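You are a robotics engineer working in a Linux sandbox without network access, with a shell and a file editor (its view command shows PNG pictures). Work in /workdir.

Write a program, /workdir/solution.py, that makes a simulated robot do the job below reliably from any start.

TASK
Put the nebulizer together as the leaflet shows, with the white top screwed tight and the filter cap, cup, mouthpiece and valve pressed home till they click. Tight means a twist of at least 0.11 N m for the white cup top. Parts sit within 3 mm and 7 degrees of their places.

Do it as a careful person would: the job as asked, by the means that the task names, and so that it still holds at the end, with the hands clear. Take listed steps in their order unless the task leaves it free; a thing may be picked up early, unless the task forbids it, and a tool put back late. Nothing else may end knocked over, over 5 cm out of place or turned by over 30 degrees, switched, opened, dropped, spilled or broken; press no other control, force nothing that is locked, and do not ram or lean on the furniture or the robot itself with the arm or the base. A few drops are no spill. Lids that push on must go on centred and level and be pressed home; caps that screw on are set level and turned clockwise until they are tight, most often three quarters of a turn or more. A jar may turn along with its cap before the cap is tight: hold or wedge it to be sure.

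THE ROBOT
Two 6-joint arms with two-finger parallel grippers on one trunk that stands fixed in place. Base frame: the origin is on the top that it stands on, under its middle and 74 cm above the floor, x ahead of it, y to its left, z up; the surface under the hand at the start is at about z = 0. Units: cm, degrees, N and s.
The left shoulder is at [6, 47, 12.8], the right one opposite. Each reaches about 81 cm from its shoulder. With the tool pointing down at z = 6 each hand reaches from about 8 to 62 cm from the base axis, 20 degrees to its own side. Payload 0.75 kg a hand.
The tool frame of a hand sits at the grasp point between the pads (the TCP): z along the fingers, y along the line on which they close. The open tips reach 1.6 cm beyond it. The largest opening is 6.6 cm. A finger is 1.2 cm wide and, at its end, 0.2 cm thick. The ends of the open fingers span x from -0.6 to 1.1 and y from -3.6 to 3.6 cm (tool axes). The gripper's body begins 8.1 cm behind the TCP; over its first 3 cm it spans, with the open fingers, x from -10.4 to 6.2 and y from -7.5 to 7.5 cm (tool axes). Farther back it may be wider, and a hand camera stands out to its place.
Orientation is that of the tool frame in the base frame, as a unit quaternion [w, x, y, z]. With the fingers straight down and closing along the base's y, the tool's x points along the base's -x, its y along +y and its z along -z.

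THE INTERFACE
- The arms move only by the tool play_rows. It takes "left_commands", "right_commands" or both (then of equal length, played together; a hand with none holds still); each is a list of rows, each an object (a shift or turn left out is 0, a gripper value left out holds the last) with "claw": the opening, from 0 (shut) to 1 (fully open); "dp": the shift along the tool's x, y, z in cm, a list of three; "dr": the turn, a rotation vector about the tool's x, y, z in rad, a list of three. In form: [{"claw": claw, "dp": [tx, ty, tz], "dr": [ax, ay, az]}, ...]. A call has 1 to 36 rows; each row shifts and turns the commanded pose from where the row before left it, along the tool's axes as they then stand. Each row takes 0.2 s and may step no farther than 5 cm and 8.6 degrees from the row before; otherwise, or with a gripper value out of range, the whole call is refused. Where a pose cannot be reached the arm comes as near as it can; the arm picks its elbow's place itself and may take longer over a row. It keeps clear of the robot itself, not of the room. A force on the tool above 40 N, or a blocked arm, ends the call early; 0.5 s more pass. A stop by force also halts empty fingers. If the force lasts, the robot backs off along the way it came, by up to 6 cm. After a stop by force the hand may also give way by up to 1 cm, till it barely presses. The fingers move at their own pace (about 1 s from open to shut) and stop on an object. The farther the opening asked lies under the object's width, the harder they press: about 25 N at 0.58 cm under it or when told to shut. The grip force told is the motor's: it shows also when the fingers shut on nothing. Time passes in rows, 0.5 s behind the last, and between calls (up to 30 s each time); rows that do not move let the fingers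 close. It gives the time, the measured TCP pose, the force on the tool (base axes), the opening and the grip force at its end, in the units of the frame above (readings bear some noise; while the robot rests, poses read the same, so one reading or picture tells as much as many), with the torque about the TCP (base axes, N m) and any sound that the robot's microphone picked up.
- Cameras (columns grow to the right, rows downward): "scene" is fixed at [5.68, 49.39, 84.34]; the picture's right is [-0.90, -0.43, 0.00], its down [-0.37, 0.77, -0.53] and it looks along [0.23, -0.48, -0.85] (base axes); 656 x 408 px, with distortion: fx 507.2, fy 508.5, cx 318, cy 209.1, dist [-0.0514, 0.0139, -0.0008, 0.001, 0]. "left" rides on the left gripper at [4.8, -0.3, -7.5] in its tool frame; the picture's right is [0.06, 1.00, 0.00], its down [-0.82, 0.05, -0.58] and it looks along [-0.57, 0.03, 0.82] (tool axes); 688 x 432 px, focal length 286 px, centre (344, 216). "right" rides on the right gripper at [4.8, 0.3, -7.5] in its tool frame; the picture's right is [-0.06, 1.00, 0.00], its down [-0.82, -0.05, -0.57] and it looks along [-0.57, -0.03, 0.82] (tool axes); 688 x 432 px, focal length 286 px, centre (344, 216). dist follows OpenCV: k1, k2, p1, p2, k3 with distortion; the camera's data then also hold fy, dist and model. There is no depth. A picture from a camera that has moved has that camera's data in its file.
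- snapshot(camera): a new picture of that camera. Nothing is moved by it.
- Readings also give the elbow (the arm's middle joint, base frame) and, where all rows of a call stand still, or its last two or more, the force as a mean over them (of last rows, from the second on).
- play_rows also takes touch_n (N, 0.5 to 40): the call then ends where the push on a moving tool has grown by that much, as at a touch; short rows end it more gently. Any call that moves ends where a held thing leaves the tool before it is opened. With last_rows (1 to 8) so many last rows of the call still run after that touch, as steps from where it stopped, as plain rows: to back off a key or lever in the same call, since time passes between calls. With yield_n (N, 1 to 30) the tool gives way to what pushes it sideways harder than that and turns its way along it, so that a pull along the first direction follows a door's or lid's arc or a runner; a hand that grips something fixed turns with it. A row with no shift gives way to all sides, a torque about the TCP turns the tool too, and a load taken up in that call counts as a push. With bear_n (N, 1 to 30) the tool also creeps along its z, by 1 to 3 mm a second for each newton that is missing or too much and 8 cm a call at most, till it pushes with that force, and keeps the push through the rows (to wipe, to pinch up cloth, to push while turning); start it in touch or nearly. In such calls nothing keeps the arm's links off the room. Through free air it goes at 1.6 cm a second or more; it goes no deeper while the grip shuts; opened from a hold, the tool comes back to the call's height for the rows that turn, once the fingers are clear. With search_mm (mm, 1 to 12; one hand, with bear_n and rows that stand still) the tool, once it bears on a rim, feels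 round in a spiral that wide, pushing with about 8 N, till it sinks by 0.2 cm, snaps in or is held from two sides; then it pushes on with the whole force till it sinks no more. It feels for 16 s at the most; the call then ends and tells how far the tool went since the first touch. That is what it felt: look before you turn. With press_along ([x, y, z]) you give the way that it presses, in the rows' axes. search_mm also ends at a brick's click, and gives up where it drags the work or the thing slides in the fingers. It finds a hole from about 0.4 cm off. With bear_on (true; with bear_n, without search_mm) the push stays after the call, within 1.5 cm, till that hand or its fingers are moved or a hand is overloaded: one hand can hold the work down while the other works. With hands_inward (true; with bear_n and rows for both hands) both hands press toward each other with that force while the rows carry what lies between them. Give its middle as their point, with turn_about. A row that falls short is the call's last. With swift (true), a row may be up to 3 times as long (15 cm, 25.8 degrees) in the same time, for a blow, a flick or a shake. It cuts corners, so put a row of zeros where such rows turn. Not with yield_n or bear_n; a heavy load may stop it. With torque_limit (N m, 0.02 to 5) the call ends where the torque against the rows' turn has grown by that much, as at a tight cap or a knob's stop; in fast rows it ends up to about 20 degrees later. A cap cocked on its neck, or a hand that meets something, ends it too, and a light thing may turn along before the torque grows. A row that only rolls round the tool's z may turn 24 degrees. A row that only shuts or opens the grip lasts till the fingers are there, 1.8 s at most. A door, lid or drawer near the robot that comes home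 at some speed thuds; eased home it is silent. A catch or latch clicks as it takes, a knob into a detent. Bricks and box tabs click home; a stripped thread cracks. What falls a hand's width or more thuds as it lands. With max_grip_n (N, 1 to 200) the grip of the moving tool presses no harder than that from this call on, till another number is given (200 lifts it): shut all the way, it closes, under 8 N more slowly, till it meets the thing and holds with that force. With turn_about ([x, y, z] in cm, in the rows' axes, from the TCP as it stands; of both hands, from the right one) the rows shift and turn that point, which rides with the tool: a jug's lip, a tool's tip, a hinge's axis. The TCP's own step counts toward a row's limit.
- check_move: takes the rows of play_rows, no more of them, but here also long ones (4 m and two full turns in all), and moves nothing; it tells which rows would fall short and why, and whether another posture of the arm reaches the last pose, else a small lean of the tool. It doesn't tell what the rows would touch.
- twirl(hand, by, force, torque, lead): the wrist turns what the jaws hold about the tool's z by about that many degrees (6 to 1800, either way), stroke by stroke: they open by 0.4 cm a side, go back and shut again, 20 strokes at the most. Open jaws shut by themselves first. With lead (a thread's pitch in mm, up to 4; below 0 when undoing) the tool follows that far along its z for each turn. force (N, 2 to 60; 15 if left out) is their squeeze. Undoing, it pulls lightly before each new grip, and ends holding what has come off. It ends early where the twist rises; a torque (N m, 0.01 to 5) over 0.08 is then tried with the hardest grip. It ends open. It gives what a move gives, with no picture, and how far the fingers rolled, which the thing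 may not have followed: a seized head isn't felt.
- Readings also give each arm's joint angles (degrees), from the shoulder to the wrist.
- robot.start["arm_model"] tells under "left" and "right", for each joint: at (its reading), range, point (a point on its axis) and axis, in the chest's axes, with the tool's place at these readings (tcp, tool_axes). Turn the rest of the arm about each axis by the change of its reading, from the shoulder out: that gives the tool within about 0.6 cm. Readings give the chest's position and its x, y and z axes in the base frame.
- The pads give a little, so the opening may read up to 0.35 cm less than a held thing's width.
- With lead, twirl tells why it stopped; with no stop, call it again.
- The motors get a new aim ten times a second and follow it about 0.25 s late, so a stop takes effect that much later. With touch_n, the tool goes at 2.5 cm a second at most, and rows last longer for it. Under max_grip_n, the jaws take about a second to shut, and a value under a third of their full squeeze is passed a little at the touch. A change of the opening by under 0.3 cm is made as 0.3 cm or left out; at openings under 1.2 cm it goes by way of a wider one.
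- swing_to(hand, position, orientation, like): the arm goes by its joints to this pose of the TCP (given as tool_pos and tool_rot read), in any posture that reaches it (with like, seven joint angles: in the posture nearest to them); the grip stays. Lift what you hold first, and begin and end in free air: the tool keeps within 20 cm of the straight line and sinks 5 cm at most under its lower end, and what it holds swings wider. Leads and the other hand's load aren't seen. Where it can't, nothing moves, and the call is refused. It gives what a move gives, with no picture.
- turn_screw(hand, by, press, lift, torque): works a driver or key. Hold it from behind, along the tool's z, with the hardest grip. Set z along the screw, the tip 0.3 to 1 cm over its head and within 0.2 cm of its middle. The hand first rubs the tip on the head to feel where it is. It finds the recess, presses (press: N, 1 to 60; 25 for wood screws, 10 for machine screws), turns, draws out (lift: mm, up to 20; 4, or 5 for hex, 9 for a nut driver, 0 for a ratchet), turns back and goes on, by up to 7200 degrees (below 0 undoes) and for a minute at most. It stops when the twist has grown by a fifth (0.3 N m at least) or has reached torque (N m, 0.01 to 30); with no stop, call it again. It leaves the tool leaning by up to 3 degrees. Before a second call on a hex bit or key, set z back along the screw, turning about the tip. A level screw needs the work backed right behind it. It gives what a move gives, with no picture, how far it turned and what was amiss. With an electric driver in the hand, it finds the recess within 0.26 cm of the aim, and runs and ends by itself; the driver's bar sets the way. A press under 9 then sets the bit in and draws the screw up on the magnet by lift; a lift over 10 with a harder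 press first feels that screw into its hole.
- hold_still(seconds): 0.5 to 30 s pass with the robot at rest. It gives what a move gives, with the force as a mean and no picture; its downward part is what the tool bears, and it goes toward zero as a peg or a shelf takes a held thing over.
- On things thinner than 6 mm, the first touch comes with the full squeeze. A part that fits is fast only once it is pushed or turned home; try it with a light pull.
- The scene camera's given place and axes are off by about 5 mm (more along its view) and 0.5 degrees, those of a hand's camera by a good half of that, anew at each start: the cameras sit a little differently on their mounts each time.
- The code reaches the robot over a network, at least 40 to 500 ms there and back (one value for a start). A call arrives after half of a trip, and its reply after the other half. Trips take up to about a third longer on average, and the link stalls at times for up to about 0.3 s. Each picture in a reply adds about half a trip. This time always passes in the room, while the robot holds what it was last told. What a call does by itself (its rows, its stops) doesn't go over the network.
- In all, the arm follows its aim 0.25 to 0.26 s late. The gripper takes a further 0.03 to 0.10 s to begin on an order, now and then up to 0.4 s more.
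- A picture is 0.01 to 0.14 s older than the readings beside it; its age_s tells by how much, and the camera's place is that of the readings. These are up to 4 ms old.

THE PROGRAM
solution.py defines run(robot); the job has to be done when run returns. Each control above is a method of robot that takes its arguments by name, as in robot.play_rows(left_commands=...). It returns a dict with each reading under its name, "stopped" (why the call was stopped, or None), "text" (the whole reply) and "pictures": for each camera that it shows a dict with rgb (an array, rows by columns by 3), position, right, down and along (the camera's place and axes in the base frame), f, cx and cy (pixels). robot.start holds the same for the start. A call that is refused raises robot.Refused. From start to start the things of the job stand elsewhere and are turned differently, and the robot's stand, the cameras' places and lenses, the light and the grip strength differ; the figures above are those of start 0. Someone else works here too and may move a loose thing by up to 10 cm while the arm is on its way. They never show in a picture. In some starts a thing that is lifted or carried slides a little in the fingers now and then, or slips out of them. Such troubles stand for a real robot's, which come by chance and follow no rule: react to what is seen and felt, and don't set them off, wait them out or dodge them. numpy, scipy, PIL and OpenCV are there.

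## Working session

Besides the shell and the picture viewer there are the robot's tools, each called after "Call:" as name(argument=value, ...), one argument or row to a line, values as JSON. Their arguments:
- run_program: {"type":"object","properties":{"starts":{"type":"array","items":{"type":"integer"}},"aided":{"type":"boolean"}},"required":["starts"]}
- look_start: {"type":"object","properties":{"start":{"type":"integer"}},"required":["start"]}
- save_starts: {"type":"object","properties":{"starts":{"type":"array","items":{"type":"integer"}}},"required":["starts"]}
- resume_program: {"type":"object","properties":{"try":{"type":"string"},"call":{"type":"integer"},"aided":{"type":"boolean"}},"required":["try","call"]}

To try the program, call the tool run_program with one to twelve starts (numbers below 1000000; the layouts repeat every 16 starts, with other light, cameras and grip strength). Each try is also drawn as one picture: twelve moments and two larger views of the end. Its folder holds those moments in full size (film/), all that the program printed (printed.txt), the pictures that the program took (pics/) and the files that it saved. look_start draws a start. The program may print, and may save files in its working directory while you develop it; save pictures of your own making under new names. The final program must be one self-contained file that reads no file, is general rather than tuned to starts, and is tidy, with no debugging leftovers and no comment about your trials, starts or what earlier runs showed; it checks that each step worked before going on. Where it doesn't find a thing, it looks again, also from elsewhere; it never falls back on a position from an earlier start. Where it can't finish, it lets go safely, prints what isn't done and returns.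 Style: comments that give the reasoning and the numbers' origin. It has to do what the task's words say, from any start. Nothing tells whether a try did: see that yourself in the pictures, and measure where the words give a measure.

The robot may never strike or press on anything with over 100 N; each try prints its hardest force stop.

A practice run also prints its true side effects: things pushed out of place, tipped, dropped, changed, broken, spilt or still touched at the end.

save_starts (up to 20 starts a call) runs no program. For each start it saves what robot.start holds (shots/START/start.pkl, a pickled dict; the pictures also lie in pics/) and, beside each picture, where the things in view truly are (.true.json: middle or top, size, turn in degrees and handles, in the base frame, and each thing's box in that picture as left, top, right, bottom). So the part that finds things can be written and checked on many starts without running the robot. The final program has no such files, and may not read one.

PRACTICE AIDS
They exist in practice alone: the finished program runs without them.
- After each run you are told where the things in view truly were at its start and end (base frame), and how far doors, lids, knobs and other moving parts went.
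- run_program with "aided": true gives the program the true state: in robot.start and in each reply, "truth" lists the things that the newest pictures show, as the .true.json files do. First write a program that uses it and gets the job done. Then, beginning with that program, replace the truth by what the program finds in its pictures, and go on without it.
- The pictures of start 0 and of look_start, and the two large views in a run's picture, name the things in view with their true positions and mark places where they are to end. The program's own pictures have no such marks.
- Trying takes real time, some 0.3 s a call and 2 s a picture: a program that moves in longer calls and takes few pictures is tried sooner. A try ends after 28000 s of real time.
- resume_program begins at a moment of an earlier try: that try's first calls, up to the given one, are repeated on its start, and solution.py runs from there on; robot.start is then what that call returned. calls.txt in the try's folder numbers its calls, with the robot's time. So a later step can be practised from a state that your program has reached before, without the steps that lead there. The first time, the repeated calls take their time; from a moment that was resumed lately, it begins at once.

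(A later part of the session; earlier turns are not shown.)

```bash
cd /workdir && cat src/30_models.py src/35_parts.py src/40_vision.py
```

```text
# The finger on the tool's +y side, with its pad at y = 0: its outline as the hand's
# camera sees it, from the root of the pad over the tip to the back of the knuckle.
FINGER_OUTLINE = np.array([
    (-3.85, 1.01, -9.0), (-0.18, 0.03, 1.6), (0.79, 0.03, 1.6), (0.79, 0.16, 1.6),
    (1.57, 1.7, -2.0), (1.75, 2.0, -3.2), (1.75, 9.0, -3.2), (1.75, 9.0, -9.0)])


def fingers_shape(width):
    shape = Shape()
    for side in (1, -1):
        root, far, near, outer, back = (FINGER_OUTLINE[:5] + (0, width / 2, 0)) * (1, side, 1)
        shape.line(far, (far + root) / 2, (0, -side, 0), DARK)
        shape.line(far, near, UP, DARK, spacing=0.08)
        shape.line(outer, back, (1, 0, 0), DARK)
    return shape


def compressor_shape(deck=7.81, hx=8.48, hy=6.48, rounding=1.06, base=0.65, bx=8.47, by=6.48, sx=3.5, sy=0.0, so=1.845, si=1.45, st=9.08,
                     sit=8.88, fx=-4.5, fy=0.0, fo=1.29, fi=0.96, ft=8.68, fit=8.48, dot=0.37):
    shape = Shape()
    core = (hx - rounding, hy - rounding)
    shape.shoulder(deck - rounding, 0, core, rounding, BRIGHT, 0.29)
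    shape.rim(base, 0.5, BLUE, "crease", core=(bx - 0.5, by - 0.5), spacing=0.47)
    shape.box((-core[0], -core[1], 0), (*core, deck))
    shape.box((-hx + 0.1, -hy + 0.1, base + 0.1), (hx - 0.1, hy - 0.1, deck - rounding))
    at = (sx, sy)
    shape.rim(st, 0, DARK, "far", at, (so, so), spacing=0.17)
    shape.rim(st, 0, BRIGHT, "crease", at, (so, so), spacing=0.17)
    shape.rim(deck, 0, DARK, "near", at, (so, so), spacing=0.17)
    shape.rim(sit, 0, DARK, "far", at, (si, si), hole=True, spacing=0.17)
    shape.rim(deck, 0, DARK, "near", at, (si, si), hole=True, spacing=0.17)
    shape.rim(deck, dot, DARK, at=at, spacing=0.1)
    for sign in (-1, 1):
        for inner, top in ((si, sit), (si + 0.15, st)):
            a, b = sorted((sign * inner, sign * so))
            shape.box((sx + a, sy - so, deck), (sx + b, sy + so, top))
            shape.box((sx - so, sy + a, deck), (sx + so, sy + b, top))
    at = (fx, fy)
    shape.rim(ft, fo, DARK, "far", at)
    shape.rim(ft, fo, BRIGHT, "crease", at)
    shape.rim(deck, fo, DARK, "near", at)
    shape.rim(fit, fi, DARK, "far", at, hole=True)
    shape.rim(deck, fi, DARK, "near", at, hole=True)
    shape.tube(deck, fit, fi, fo, at)
    shape.tube(deck, ft, fi + 0.12, fo, at)
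    for x in (-6.3, -5.61, -5.23, -4.44, -3.9, -3.2):
        for side in (-1, 1):
            shape.line((x + 0.075 * side, -3.35, deck), (x + 0.075 * side, -2.65, deck), (side, 0, 0), DARK)
    return shape


def tray_shape(half=8.485, corner=1.25, top=1.02, foot=8.44, footz=0.37):
    shape = Shape()
    shape.rim(top, corner, GRAY, "far", core=(half - corner,) * 2, spacing=0.3)
    shape.rim(footz, corner, GRAY, "near", core=(foot - corner,) * 2, spacing=0.3)
    return shape


def leaflet_shape():
    shape = Shape()
    shape.line((-21, -9.62, 0.45), (21, -9.62, 0.45), -UP, BRIGHT, 0.6)
    for side in (-1, 1):
        shape.line((side * 21, -9.62, 0.45), (side * 21, 5.3, 26.4), (side, 0, 0), BRIGHT, 0.6)
    for z in range(2, 27, 4):   # the sheet leans back by 30 degrees
        shape.box((-20.8, -9.6 + 0.575 * z, 0), (20.8, 9.6, z))
    return shape


def drum(shape, low, high, radius, look, crease=BRIGHT):
    shape.rim(high, radius, look, "far")
    shape.rim(high, radius, crease, "crease")
    shape.rim(low, radius, look, "near")
    shape.flanks(low, high, radius, look)
    shape.tube(low, high, -1, radius)


def filter_shape(r=0.905, h=2.0):
    shape = Shape()
    shape.rim(h, r, BRIGHT, spacing=0.1)
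    shape.rim(0, r, EITHER, "crease")
    shape.flanks(0, h, r, EITHER)
    shape.tube(0, h, -1, r)
    return shape


def squeezed_filter_shape(width, across):
    """Between the fingers the felt is oval, and it lies in the hand's shadow."""
    shape = Shape()
    oval = loop(0.9, (0, 0), 0.1)[0]
    oval -= max(1 - width / 1.8, 0) * np.outer(oval @ across, across)
    shape.stub(oval + UP, oval + 2 * UP, EITHER, 4)
    shape.stub(oval + UP, oval, EITHER, 4)
    shape.tube(0, 2, -1, 0.6)
    return shape


def cap_shape(r=1.645, h=2.3, low=0.04):
    shape = Shape()
    drum(shape, low, h, r, BLUE)
    return shape


def cup_shape(ro=2.08, ri=1.89, h=5.77, foot=1.28, floor=1.94, rb=2.09, sole=0.0):
    shape = Shape()
    shape.rim(h, ro, BRIGHT, "far")
    shape.rim(h, ri, BRIGHT, hole=True)
    shape.rim(floor, rb, EITHER, "crease")
    shape.flanks(floor, h - 1, rb, EITHER)
    square = loop(0.01, (foot, foot), 0.12)[0]
    shape.stub(square + floor * UP, square + sole * UP, DARK)
    shape.period = 90
    shape.tube(floor, h, ri, rb)
    shape.tube(floor, floor + 0.2, -1, rb)
    shape.box((-foot, -foot, 0), (foot, foot, floor))
    return shape


def baffle_shape(r0=1.19, h0=0.25, r1=0.7, h1=3.0, r2=0.57, h=4.9):
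    shape = Shape()
    shape.rim(0.05, r0, GREEN, "near")
    shape.rim(h0, r0, GREEN, "far")
    shape.rim(h, r2, GREEN, spacing=0.1)
    shape.flanks(h1, h, r2, GREEN)
    shape.tube(0.05, h0, -1, r0)
    shape.tube(0, h1, -1, r1)
    shape.tube(0, h, -1, r2)
    return shape


def top_shape(r=2.5, h0=1.4, ro=1.05, ri=0.858, h=3.4):
    shape = Shape()
    shape.rim(h0, r, BRIGHT)
    shape.rim(0, r, EITHER, "crease")
    shape.rim(h, ri, BRIGHT, hole=True, spacing=0.1)
    shape.tube(0, h0, -1, r)
    shape.tube(0, h, ri, ro)
    return shape


def mouthpiece_shape(ro=1.42, ri=1.16, h=4.48, y0=-1.2, z0=2.92, a0=0.93, b0=0.5, y1=-4.25, z1=2.92, a1=1.17, b1=0.72, lean=0.0):
    shape = Shape()
    shape.rim(h, ro, BRIGHT)
    shape.rim(h, ri, BRIGHT, hole=True)
    shape.rim(0, ro, EITHER, "crease")
    shape.flanks(0, h, ro, EITHER)
    circle = loop(1, (0, 0), 0.15)[0][:, [0, 2, 1]]
    shape.stub(circle * (a0, 0, b0) + (0, y0, z0), carry(turn("x", lean), circle * (a1, 0, b1)) + (0, y1, z1), BRIGHT, 16)
    shape.period = 360
    shape.tube(0, h, ri, ro)
    shape.box((-0.75, -4.2, 2.65), (0.75, -1.2, 3.2))
    return shape


def valve_shape(r=1.494, low=0.72, high=1.7, dot=0.82, h=1.85):
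    shape = Shape()
    shape.rim(high, r, ORANGE, "far")
    shape.rim(low, r, ORANGE, "near")
    shape.flanks(low, high, r, ORANGE)
    shape.rim(h, dot, BLUE)
    shape.tube(low, high, -1, r)
    return shape


# seat: the part's final place on the compressor.   proud: how far above it the part
# rests before it is pressed or screwed home.   entry: how far it sinks to come to rest.
# pinch, width, grip: the height and width at which it is held, and how hard (N).
# enough: the share of its edges that a picture must confirm.
Part = namedtuple("Part", "shape seat proud entry height pinch width grip enough")

PARTS = {   # in the leaflet's order
    "filter": Part(filter_shape(), (-4.5, 0, 7.8), 0, 0.9, 2.0, 1.4, 1.8, 6, 0.7),
    "cap": Part(cap_shape(), (-4.5, 0, 7.8), 0.1, 1.9, 2.45, 1.2, 3.3, 25, 0.7),
    "cup": Part(cup_shape(), (3.5, 0, 7.8), 0.1, 1.2, 5.8, 4.0, 4.2, 25, 0.55),
    "baffle": Part(baffle_shape(), (3.5, 0, 9.8), 0, 3.8, 5.0, 4.3, 1.2, 15, 0.6),
    "top": Part(top_shape(), (3.5, 0, 12.5), 0.6, 1.8, 3.4, 0.65, 5.0, 20, 0.7),
    "mouthpiece": Part(mouthpiece_shape(), (3.5, 0, 13.9), 0.1, 1.9, 4.5, 2.8, 2.85, 25, 0.6),
    "valve": Part(valve_shape(), (3.5, 0, 17.7), 0.1, 0.6, 1.85, 1.2, 3.0, 25, 0.7),
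}

# The parts that click: the opening at which the fingertips press on them, and how
# deep the tapered tips then stand in an open rim.
CLICKING = {"cap": (1.3, 0), "cup": (2.8, 0.7), "mouthpiece": (1.4, 0.45), "valve": (1.3, 0)}

FURNITURE = {"compressor": compressor_shape(), "leaflet": leaflet_shape(),
             "left tray": tray_shape(), "right tray": tray_shape()}


# --------------------------------------------------------------------------
# Seeing: models are laid on the edges in a picture.
# --------------------------------------------------------------------------

class Body:
    """A shape at a pose."""

    def __init__(self, shape, pose):
        self.shape, self.pose = shape, pose


def sample(image, pixels):
    """Bilinear values of an image at an array (n, m, 2) of columns and rows."""
    return cv2.remap(image, pixels.astype(np.float32), None, cv2.INTER_LINEAR,
                     borderMode=cv2.BORDER_CONSTANT)


class View:
    """A hand camera's picture, and the pose that the camera is thought to have."""

    FAINT = 2.5   # grey levels per pixel; the grain stays below this after smoothing
    GLARE = 0.35  # px by which blur and overexposure may move an edge

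    def __init__(self, picture, pose):
        self.rgb = picture["rgb"]
        self.focal, self.centre = picture["f"], np.array([picture["cx"], picture["cy"]]) - 0.5
        self.pose = pose
        self.held = []     # what the hand holds in front of the camera
        self.shares = {}   # for each thing in sight, the share of its edges that is confirmed
        red, green, blue = cv2.split(cv2.GaussianBlur(self.rgb.astype(np.float32), (0, 0), 0.8))
        # The last channel is a ratio, so that shadows on the table make no edge in it.
        self.channels = np.dstack([(red + green + blue) / 3, blue - red, green - (red + blue) / 2,
                                   100 * np.log((blue + 8) / (red + 8))])
        self.free = np.zeros(self.rgb.shape[:2], np.float32)
        self.free[3:-3, 3:-3] = 1

    def project(self, points):
        local = carry(inverse(self.pose), points)
        depth = np.maximum(local[..., 2:], 0.1)
        return self.centre + self.focal * local[..., :2] / depth

    def edges_of(self, body, others=()):
        """The body's edge points that should be in sight: places, pixels, outward
        directions in the picture, pixels moved outward per cm, and looks."""
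        eye = self.pose[:3, 3]
        own_eye = carry(inverse(body.pose), eye)
        points, tangents, normals, seen, looks = body.shape.outline(own_eye)
        seen = seen & ~body.shape.hides(own_eye, points, -0.02)
        points = carry(body.pose, points)
        for other in others:
            if other is not body:
                back = inverse(other.pose)
                seen &= ~other.shape.hides(carry(back, eye), carry(back, points), 0.12)
        pixels = self.project(points)
        depth = (points - eye) @ self.pose[:3, 2]
        seen &= (depth > 1) & (sample(self.free, pixels[None])[0] > 0.99)
        self.index = np.flatnonzero(seen)  #DEV
        points, pixels, depth, looks = points[seen], pixels[seen], depth[seen], looks[seen]
        # An edge moves in the picture only as it leaves its plane through the eye.
        plane = np.cross(points - eye, tangents[seen] @ body.pose[:3, :3].T)
        plane *= np.sign(np.sum(plane * (normals[seen] @ body.pose[:3, :3].T), 1))[:, None]
        outward = plane @ self.pose[:3, :2]
        length = np.linalg.norm(outward, axis=1, keepdims=True) + 1e-9
        return points, pixels, outward / length, plane / length * self.focal / depth[:, None], looks

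    def match(self, pixels, outward, looks, reach):
        """How far outward (px) the picture has such an edge, and a weight (0: none)."""
        if not len(pixels):
            return np.zeros(0), np.zeros(0)
        offsets = np.arange(-reach - 1, reach + 1.01, 0.5)
        line = pixels[:, None] + outward[:, None] * offsets[:, None]
        rows = np.arange(len(pixels))
        values = sample(self.channels, line)[rows, :, looks[:, 0]]
        fall = values[:, :-2] - values[:, 2:]
        fall = np.where(looks[:, 1:] == 0, np.abs(fall), fall * looks[:, 1:])
        before, middle, after = fall[:, :-2], fall[:, 1:-1], fall[:, 2:]
        peak = (middle >= before) & (middle > after) & (middle > self.FAINT)
        peak &= sample(self.free, line)[:, 2:-2] > 0.99
        offsets = offsets[2:-2]
        merit = peak * np.sqrt(np.abs(middle)) * np.exp(-0.7 * (offsets / reach) ** 2)
        best = merit.argmax(1)
        before, middle, after = before[rows, best], middle[rows, best], after[rows, best]
        fine = 0.25 * (after - before) / np.maximum(2 * middle - before - after, 1e-6)
        weight = peak[rows, best] * np.clip(middle / (3 * self.FAINT), 0, 1)
        return np.where(weight > 0, offsets[best] + fine, 0), weight

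    def agreement(self, body, others=(), within=1.2):
        """The share of the body's edge points in sight that the picture confirms,
        and their number."""
        _, pixels, outward, _, looks = self.edges_of(body, others)
        distance, weight = self.match(pixels, outward, looks, 2)
        found = int(np.sum((weight > 0) & (np.abs(distance) < within)))
        return found / max(len(pixels), 1), found

    def hide_fingers(self, tool, width):
        """Takes the fingers, with a margin, out of what counts as seen."""
        covered = np.zeros(self.free.shape, np.uint8)
        for side in (1, -1):
            corners = (FINGER_OUTLINE + (0, width / 2, 0)) * (1, side, 1)
            pixels = self.project(carry(tool, corners))
            cv2.fillPoly(covered, [np.round(pixels).astype(np.int32)], 1)
        self.free[cv2.dilate(covered, np.ones((7, 7), np.uint8)) > 0] = 0

    def fit(self, body, doubt, others=()):
        """Moves the body till its edges lie on the picture's.

        `doubt` is the covariance of its present pose, as a step. Each round looks for
        edges within a shrinking reach and takes a robust least-squares step. A seventh
        unknown takes up the glare by which bright areas spread into dark ones.
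        Returns the information (inverse covariance) that the edges gave."""
        root = np.diag(np.full(7, self.GLARE))
        root[:6, :6] = np.linalg.cholesky(doubt + 1e-10 * np.eye(6))
        first, moved = body.pose, np.zeros(7)
        reach, last_rounds = None, 2
        while last_rounds:
            points, pixels, outward, gain, looks = self.edges_of(body, others)
            if len(points) < 8:
                return np.zeros((6, 6))
            lever = points - body.pose[:3, 3]
            slopes = np.c_[gain, np.radians(np.cross(lever, gain)), looks[:, 1]]
            rows = slopes @ root
            reach = (min(2.5 * np.median(np.linalg.norm(rows, axis=1)) + 2, 14)
                     if reach is None else max(0.68 * reach, 2))
            last_rounds -= reach == 2
            distances, weights = self.match(pixels, outward, looks, reach)
            distances = distances - rows[:, 6] * moved[6]
            step = np.zeros(7)
            for scale in np.geomspace(reach, max(reach / 5, 0.45), 6):
                # Neighbours along an edge err alike, so each counts for little.
                trust = 0.4 * weights / (1 + ((distances - rows @ step) / scale) ** 2)
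                step = np.linalg.solve((rows.T * trust) @ rows + np.eye(7),
                                       (rows.T * trust) @ distances - moved)
            moved += step
            body.pose = nudged(first, root[:6] @ moved)
        full = (slopes.T * trust) @ slopes
        return full[:6, :6] - np.outer(full[6, :6], full[6, :6]) / (full[6, 6] + self.GLARE ** -2)

    def spin(self, body, others=()):
        """Turns a part about its axis till its one unround edge fits best."""
        detail = body.shape.with_edges(body.shape.edges[-1:])
        angles = np.arange(0, body.shape.period, 3)
        shares = np.array([self.agreement(Body(detail, body.pose @ turn("z", angle)), others)[0]
                           for angle in angles])
        shares = (np.roll(shares, 1) + 2 * shares + np.roll(shares, -1)) / 4
        body.pose = body.pose @ turn("z", angles[shares.argmax()])
        return shares.max()

    def likely_poses(self, shape, stances, low, high, grid, blur, others=(), count=5):
        """The poses at which the shape's edges meet the picture's best, out of
        `stances` shifted over a grid (cm) that covers the level rectangle low..high."""
        soft = cv2.GaussianBlur(self.channels, (0, 0), blur)
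        cells = 14   # a tile of so many grid cells is seen from nearly one direction
        ticks = (np.arange(cells) - (cells - 1) / 2) * grid
        offsets = np.array([(x, y, 0) for x in ticks for y in ticks])
        tile = cells * grid
        scored = []
        for x in np.arange(low[0] + tile / 2, high[0] + tile / 2, tile):
            for y in np.arange(low[1] + tile / 2, high[1] + tile / 2, tile):
                for stance in stances:
                    body = Body(shape, shift(x, y, 0) @ stance)
                    points, _, outward, _, looks = self.edges_of(body, others)
                    if len(points) < 25:
                        continue
                    some = np.linspace(0, len(points) - 1, min(len(points), 130)).astype(int)
                    pixels = self.project(points[some, None] + offsets)
                    across = outward[some, None] * blur
                    fall = sample(soft, pixels - across) - sample(soft, pixels + across)
                    fall, sign = fall[np.arange(len(some)), :, looks[some, 0]], looks[some, 1:]
                    fall = np.where(sign == 0, np.abs(fall) - self.FAINT, fall * sign)
                    score = np.mean(np.tanh(fall / 12) * sample(self.free, pixels), axis=0)
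                    scored.append((score.max() * len(points) ** 0.5,
                                   shift(*offsets[score.argmax()]) @ body.pose))
        return [pose for _, pose in sorted(scored, key=lambda entry: -entry[0])[:count]]
```

```bash
cd /workdir && cat src/50_arm.py src/60_world.py
```

```text
# --------------------------------------------------------------------------
# The arms.
# --------------------------------------------------------------------------

class Trouble(Exception):
    """A step did not go as it should."""


class Load(Body):
    """A part in the fingers, in the tool's frame, and the tool's pose when it took it."""

    def __init__(self, name, shape, pose, origin):
        super().__init__(shape, pose)
        self.name, self.origin = name, origin


class Arm:
    """One arm. Poses given to it and taken from it are true ones: `errors`, which
    the World keeps up to date from the pictures, tell how they differ from readings."""

    # Standard deviations of the errors, from the robot's description: six joint
    # offsets, the sag of six joints under the hand's weight, the shoulder's place,
    # the camera's step on its mount, and a step of the tool that these leave over.
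    ERRORS = np.r_[0.7, 0.8, 0.8, 2.5, 2.5, 2.5, 0.01, 0.6, 0.8, 0.5, 0.8, 0.01, 0.6, 0.3, 0.15,
                   0.3, 0.3, 0.3, 0.3, 0.3, 0.3, 0.025, 0.025, 0.025, 0.08, 0.08, 0.1]
    MOUNT, REST = slice(15, 21), slice(21, 27)
    # Degrees by which friction keeps each joint behind its command.
    FRICTION = np.array([0.1, 0.8, 0.35, 0.15, 0.25, 0.2])
    STIFFNESS = np.array([43, 265, 227, 10, 45, 10])   # N m per rad

    def __init__(self, robot, side):
        self.robot, self.side = robot, side
        model = robot.start["arm_model"][side]
        joints = [0, 1, 3, 4, 5, 6]   # the third of the seven listed is rigid
        points = np.array(model["point"])[joints] + robot.start["chest position"]
        tool = shift(*np.add(model["tcp"], robot.start["chest position"]))
        tool[:3, :3] = Rotation.from_matrix(np.transpose(model["tool_axes"])).as_matrix()
        self.limits = np.array(model["range"])[joints] + (4, -4)
        self.mirror = np.sign(model["axis"][0][2])
        self.shoulder = points[1]
        links = np.diff([points[1], points[2], points[4], tool[:3, 3]], axis=0)
        self.upper, self.fore, self.hand = np.linalg.norm(links, axis=1)
        self.crank = np.degrees(np.arccos(links[0, 2] / self.upper)) * np.sign(
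            links[0, :2] @ links[1, :2]) - model["at"][1]
        self.mount = inverse(tool) @ camera_pose(robot.start["pictures"][side])
        self.errors = np.zeros(len(self.ERRORS))
        self.heard = ""
        self.load = None
        self.lag = np.zeros(6)
        self.read(robot.start)
        self.aim = self.joints.copy()

    def chain(self, joints):
        """The tool's pose by the readings, and each joint's axis and a point on it."""
        swung = shift(*self.shoulder) @ turn("z", self.mirror * joints[0])
        elbow = swung @ turn("y", joints[1] + self.crank) @ shift(0, 0, self.upper)
        wrist = (elbow @ turn("y", joints[2] - self.crank - 90) @ shift(self.fore, 0, 0)
                 @ turn("x", self.mirror * joints[3]))
        tool = (wrist @ turn("y", joints[4] + 90) @ turn("z", self.mirror * joints[5])
                @ shift(0, 0, self.hand))
        axes = np.array([self.mirror * UP, swung[:3, 1], swung[:3, 1], self.mirror * wrist[:3, 0],
                         wrist[:3, 1], self.mirror * tool[:3, 2]])
        return tool, axes, np.array([swung, swung, elbow, wrist, wrist, wrist])[:, :3, 3]

    def unchain(self, tool):
        """The joints that read as this tool pose; the elbow is straight if it is too far."""
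        wrist = tool[:3, 3] - self.hand * tool[:3, 2] - self.shoulder
        span = min(np.linalg.norm(wrist), self.upper + self.fore - 1e-6)
        lean = np.degrees(np.arctan2(np.hypot(wrist[0], wrist[1]), wrist[2]))
        at_shoulder, at_wrist = (
            np.degrees(np.arccos(np.clip((near ** 2 + span ** 2 - far ** 2) / (2 * near * span), -1, 1)))
            for near, far in ((self.upper, self.fore), (self.fore, self.upper)))
        second = lean - at_shoulder - self.crank
        forearm = turn("z", heading(wrist)) @ turn("y", lean + at_wrist - 90)
        local = forearm[:3, :3].T @ tool[:3, :3]
        return np.array([
            self.mirror * heading(wrist), second, lean + at_wrist - second,
            self.mirror * heading((-local[2, 2], local[1, 2])),
            np.degrees(np.arccos(np.clip(local[0, 2], -1, 1))),
            self.mirror * heading((-local[0, 0], local[0, 1]))])

    def true_tool(self, joints, errors):
        tool, axes, points = self.chain(joints)
        # The hand's weight acts some 12 cm behind the TCP; 50 cm is a usual lever.
        load = -np.cross(axes, carry(tool, (0, 0, -12)) - points)[:, 2] / 50
        tool = self.chain(joints + errors[:6] + errors[6:12] * load)[0]
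        return nudged(shift(*errors[12:15]) @ tool, errors[self.REST])

    def true_camera(self, errors):
        return self.true_tool(self.joints, errors) @ nudged(self.mount, errors[self.MOUNT])

    @property
    def tool(self):
        return self.true_tool(self.joints, self.errors)

    def joints_for(self, tool):
        """The joint readings at which the tool truly has this pose."""
        read = tool
        for _ in range(3):
            read = nudged(read, step_between(self.true_tool(self.unchain(read), self.errors), tool))
        return self.unchain(read)

    def can_hold(self, joints, bend=14):
        """Whether the joints are in range, with the elbow and the wrist bent enough
        to move the tool in any direction."""
        return bool(np.all((joints > self.limits[:, 0]) & (joints < self.limits[:, 1]))
                    and min(joints[2] - self.crank, joints[4]) > bend)

    def read(self, reply):
        w, x, y, z = reply[self.side + "_tool_rot"]
        tool = shift(*reply[self.side + "_tool_pos"])
        tool[:3, :3] = Rotation.from_quat([x, y, z, w]).as_matrix()
        self.joints = self.unchain(tool)
        self.width = reply[self.side + "_width"]
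        self.reply = reply

    def play(self, rows, **options):
        reply = self.robot.play_rows(**{self.side + "_commands": rows}, **options)
        self.read(reply)
        self.heard += reply["text"]
        return reply

    def send(self, aims, rest=1, **options):
        """Moves the command through these joint angles, a row for each."""
        rows = []
        for aim in aims:
            step = step_between(np.eye(4), inverse(self.chain(self.aim)[0]) @ self.chain(aim)[0])
            rows.append({"dp": step[:3].tolist(), "dr": np.radians(step[3:]).tolist()})
            self.aim = aim
        rows += [{}] * rest
        for first in range(0, len(rows), 36):
            reply = self.play(rows[first:first + 36], **options)
            if reply["stopped"]:   # the robot then takes the measured pose as its command
                self.aim, self.lag = self.joints, np.zeros(6)
                break
        return reply["stopped"]

    def follow(self, path, free=True, **options):
        """Takes the joints along a path. The command leads each joint by its friction.
        In free air, where the joints came to rest tells where the command stands,
        which the robot does not report."""
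        if free:
            self.aim = self.aim + 0.6 * (self.joints + self.lag - self.aim)
        aims, before = [], self.joints
        for joints in path:
            self.lag = np.clip(self.lag + 6 * (joints - before), -self.FRICTION, self.FRICTION)
            aims.append(joints + self.lag)
            before = joints
        return self.send(aims, **options)

    def line(self, first, last, pace):
        """Joints along the straight line between two poses, `pace` cm apart at most."""
        step = step_between(first, last)
        count = int(max(np.linalg.norm(step[:3]) / pace, np.linalg.norm(step[3:]) / 5)) + 1
        path = [self.joints_for(nudged(first, step * k / count)) for k in range(1, count + 1)]
        if not self.can_hold(path[-1], bend=3):
            raise Trouble(f"the {self.side} arm cannot reach far enough")
        return path

    def move(self, pose, pace=1.0, free=True):
        if self.follow(self.line(self.tool, pose, pace), free):
            raise Trouble(f"the {self.side} hand met something")

    def raised(self, pose, height):
        """The pose at that height or above, drawn in as far as the arm's length asks."""
        pose = shift(0, 0, max(height - pose[2, 3], 0)) @ pose
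        inward = shift(*unit((self.shoulder - pose[:3, 3]) * (1, 1, 0)))
        for _ in range(20):
            if self.joints_for(pose)[2] - self.crank > 10:
                break
            pose = inward @ pose
        return pose

    def travel(self, pose, height):
        """Rises, swings over joint by joint, which keeps each in its range, and sinks."""
        first, last = self.raised(self.tool, height), self.raised(pose, height)
        start, end = self.joints_for(first), self.joints_for(last)
        stations = [self.tool, first]
        for joints in np.linspace(start, end, int(np.abs(end - start).max() / 15) + 2)[1:]:
            stations.append(self.raised(self.true_tool(joints, self.errors), height))
        stations.append(pose)
        path = [joints for here, there in zip(stations, stations[1:])
                for joints in self.line(here, there, 2.2)]
        if self.follow(path):
            raise Trouble(f"the {self.side} arm met something on its way")

    def push(self, newtons):
        """Bears down harder by about that much. Each joint is wound up by just its share,
        since a command that merely lies lower would push along the fingers instead.
        Returns the upward force that the motors then show."""
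        tool, axes, points = self.chain(self.joints)
        torques = -np.cross(axes, carry(tool, PINCH) - points)[:, 2] * newtons / 100
        more = np.degrees(torques / self.STIFFNESS)
        if self.send([self.aim + more / 2, self.aim + more], rest=3):
            return 40.0
        return self.reply[self.side + "_mean force"][2]

    def relax(self):
        """Brings the command back to where the joints are."""
        self.lag = np.zeros(6)
        self.send(np.linspace(self.aim, self.joints, 4)[1:])

    def jaws(self, width, **options):
        self.play([{"claw": float(np.clip(width / WIDEST, 0, 1))}, {}], **options)


PINCH = np.array([0.25, 0.0, 1.5])   # where the fingertips hold a thing, in the tool's frame
WIDEST = 6.6


def camera_pose(picture):
    pose = shift(*picture["position"])
    axes = np.transpose([picture["right"], picture["down"], picture["along"]])
    pose[:3, :3] = Rotation.from_matrix(axes).as_matrix()
    return pose


# --------------------------------------------------------------------------
# What is known: one Kalman filter over the arms' errors and the things' poses.
# --------------------------------------------------------------------------

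def spread(*deviations):
    return np.diag(np.square(deviations))


class World:
    def __init__(self, robot, arms, shapes):
        self.robot, self.arms, self.shapes = robot, arms, shapes
        self.things = {}
        self.slots, size = {}, 0
        for key, length in [(arm, len(Arm.ERRORS)) for arm in arms] + [(name, 6) for name in shapes]:
            self.slots[key] = np.arange(size, size + length)
            size += length
        self.doubt = np.zeros((size, size))
        for arm in arms:
            self.renew(self.slots[arm], Arm.ERRORS)

    def renew(self, slots, deviations):
        """Makes these unknowns independent of all that was seen so far."""
        self.doubt[slots, :] = 0
        self.doubt[:, slots] = 0
        self.doubt[slots, slots] = np.square(deviations)

    def put(self, name, pose, deviations):
        self.things[name] = Body(self.shapes[name], pose)
        self.renew(self.slots[name], deviations)

    def loosen(self, name, deviations):
        """Allows for the thing having been moved."""
        self.doubt[self.slots[name], self.slots[name]] += np.square(deviations)

    def clearance(self, points, skip=()):
        return min((thing.shape.distance(carry(inverse(thing.pose), points))
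                    for name, thing in self.things.items() if name not in skip), default=99.0)

    def view(self, arm):
        picture = self.robot.snapshot(camera=arm.side)["pictures"][arm.side]
        arm.joints = arm.unchain(camera_pose(picture) @ inverse(arm.mount))
        arm.errors[Arm.REST] = 0
        self.renew(self.slots[arm][Arm.REST], Arm.ERRORS[Arm.REST])
        view = View(picture, arm.true_camera(arm.errors))
        view.hide_fingers(arm.tool, arm.width)
        if arm.load:
            view.held.append(Body(arm.load.shape, arm.tool @ arm.load.pose))
        return view

    def update(self, slopes, doubt, step, information):
        """Takes in a fit that moved a pose by `step` under the prior `doubt`;
        `slopes` tells how that pose depends on the unknowns."""
        cross = self.doubt @ slopes.T
        change = cross @ np.linalg.solve(doubt, step)
        self.doubt -= cross @ np.linalg.solve(np.eye(6) + information @ doubt, information) @ cross.T
        self.doubt = (self.doubt + self.doubt.T) / 2
        for arm in self.arms:
            arm.errors += change[self.slots[arm]]
        for name, thing in self.things.items():
            thing.pose = nudged(thing.pose, change[self.slots[name]])

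    def find_mount(self, arm, picture):
        """Finds how the camera sits on the hand from the fingers in its picture."""
        view = View(picture, nudged(arm.mount, arm.errors[Arm.MOUNT]))
        # The fingers are nearly black; capping the brightness blanks other edges.
        light = view.channels[..., 0]
        np.minimum(light, 0.6 * np.percentile(light, 75), out=light)
        slopes = np.zeros((6, len(self.doubt)))
        slopes[:, self.slots[arm][Arm.MOUNT]] = -lever_of(-view.pose[:3, 3])
        doubt = slopes @ self.doubt @ slopes.T + spread(0.02, 0.02, 0.04, 0.15, 0.15, 0.15)
        shape, fits = fingers_shape(arm.width), []
        for start in view.likely_poses(shape, [shift(0, 0, z) for z in (-0.6, -0.3, 0, 0.3, 0.6)],
                                       (-1.05, -1.05), (1, 1), 0.15, 4, count=3):
            fingers = Body(shape, start)
            information = view.fit(fingers, doubt)
            fits.append((view.agreement(fingers)[0], fingers.pose, information))
        share, pose, information = max(fits, key=lambda fit: fit[0])
        if share > 0.75:
            self.update(slopes, doubt, step_between(np.eye(4), pose), information)
        return share

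    def prior(self, arm, view, name):
        """How the thing's apparent pose in the view depends on the unknowns, and its
        covariance. The models' own faults add to that, more so from far away."""
        camera = np.transpose([step_between(view.pose, arm.true_camera(arm.errors + 0.01 * one))
                               for one in np.eye(len(arm.errors))]) / 0.01
        away = self.things[name].pose[:3, 3] - view.pose[:3, 3]
        slopes = np.zeros((6, len(self.doubt)))
        slopes[:, self.slots[name]] = np.eye(6)
        slopes[:, self.slots[arm]] = -lever_of(away) @ camera
        faults = spread(0.015, 0.015, 0.03, 0.15, 0.15, 0.1) * max(away @ away / 15 ** 2, 1) ** 1.5
        return slopes, slopes @ self.doubt @ slopes.T + faults

    def observe(self, arm, view, name, enough):
        """Fits the thing where it is expected. Returns the share of its edges that the
        picture confirms, or None if too little of it is in sight; a good fit is taken in."""
        thing = self.things[name]
        others = [*(body for body in self.things.values() if body is not thing), *view.held]
        if len(view.edges_of(thing, others)[0]) < 30:
            return None
        slopes, doubt = self.prior(arm, view, name)
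        seen = Body(thing.shape, thing.pose)
        information = view.fit(seen, doubt, others)
        share = view.agreement(seen, others)[0]
        step = step_between(thing.pose, seen.pose)
        self.chi = step @ np.linalg.solve(doubt, step)  #DEV
        if step @ np.linalg.solve(doubt, step) > 40:   # far beyond chance for six unknowns
            return 0.0
        if share >= enough:
            self.update(slopes, doubt, step, information)
            view.pose = arm.true_camera(arm.errors)
        return share

    def search(self, arm, view, name, stances, low, high, grid, blur, enough):
        """Looks for the thing all over the level rectangle low..high and takes it in."""
        former = self.things.pop(name, None)
        others = [*self.things.values(), *view.held]
        shape, fits = self.shapes[name], []
        plain = shape.with_edges(shape.edges[:-1]) if shape.period else shape
        loose = (max(grid, 0.3), max(grid, 0.3), 0.25 if grid < 0.5 else 0.03, 0.05, 0.05, 6)
        for start in view.likely_poses(plain, stances, low, high, grid, blur, others, 8):
            self.put(name, start, loose)
            doubt = self.prior(arm, view, name)[1]
            seen = Body(plain, start)
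            view.fit(seen, doubt, others)
            if shape.period:
                seen.shape = shape
                view.spin(seen, others)
                start = start @ turn("z", heading((inverse(start) @ seen.pose)[:, 0]))
                view.fit(seen, doubt, others)
            share, found = view.agreement(seen, others)
            # A thing that is partly hidden could be mistaken for much else.
            possible = shape.outline(carry(inverse(seen.pose), view.pose[:3, 3]))[3].sum()
            fits.append((min(share, 1.6 * found / possible), start))
        self.things.pop(name, None)
        share, start = max(fits, key=lambda fit: fit[0], default=(0, None))
        log('   search', name, round(share, 2), None if start is None else start[:3, 3])  #DEV
        if share >= enough:
            self.put(name, start, loose)
            self.observe(arm, view, name, enough)
        elif former:
            self.put(name, former.pose, loose)
        return share >= enough


def lever_of(away):
    """Turns a step about one point into the same motion about a point `away` from it."""
    matrix = np.eye(6)
    matrix[:3, 3:] = np.radians(np.cross(np.eye(3), away)).T
    return matrix
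```

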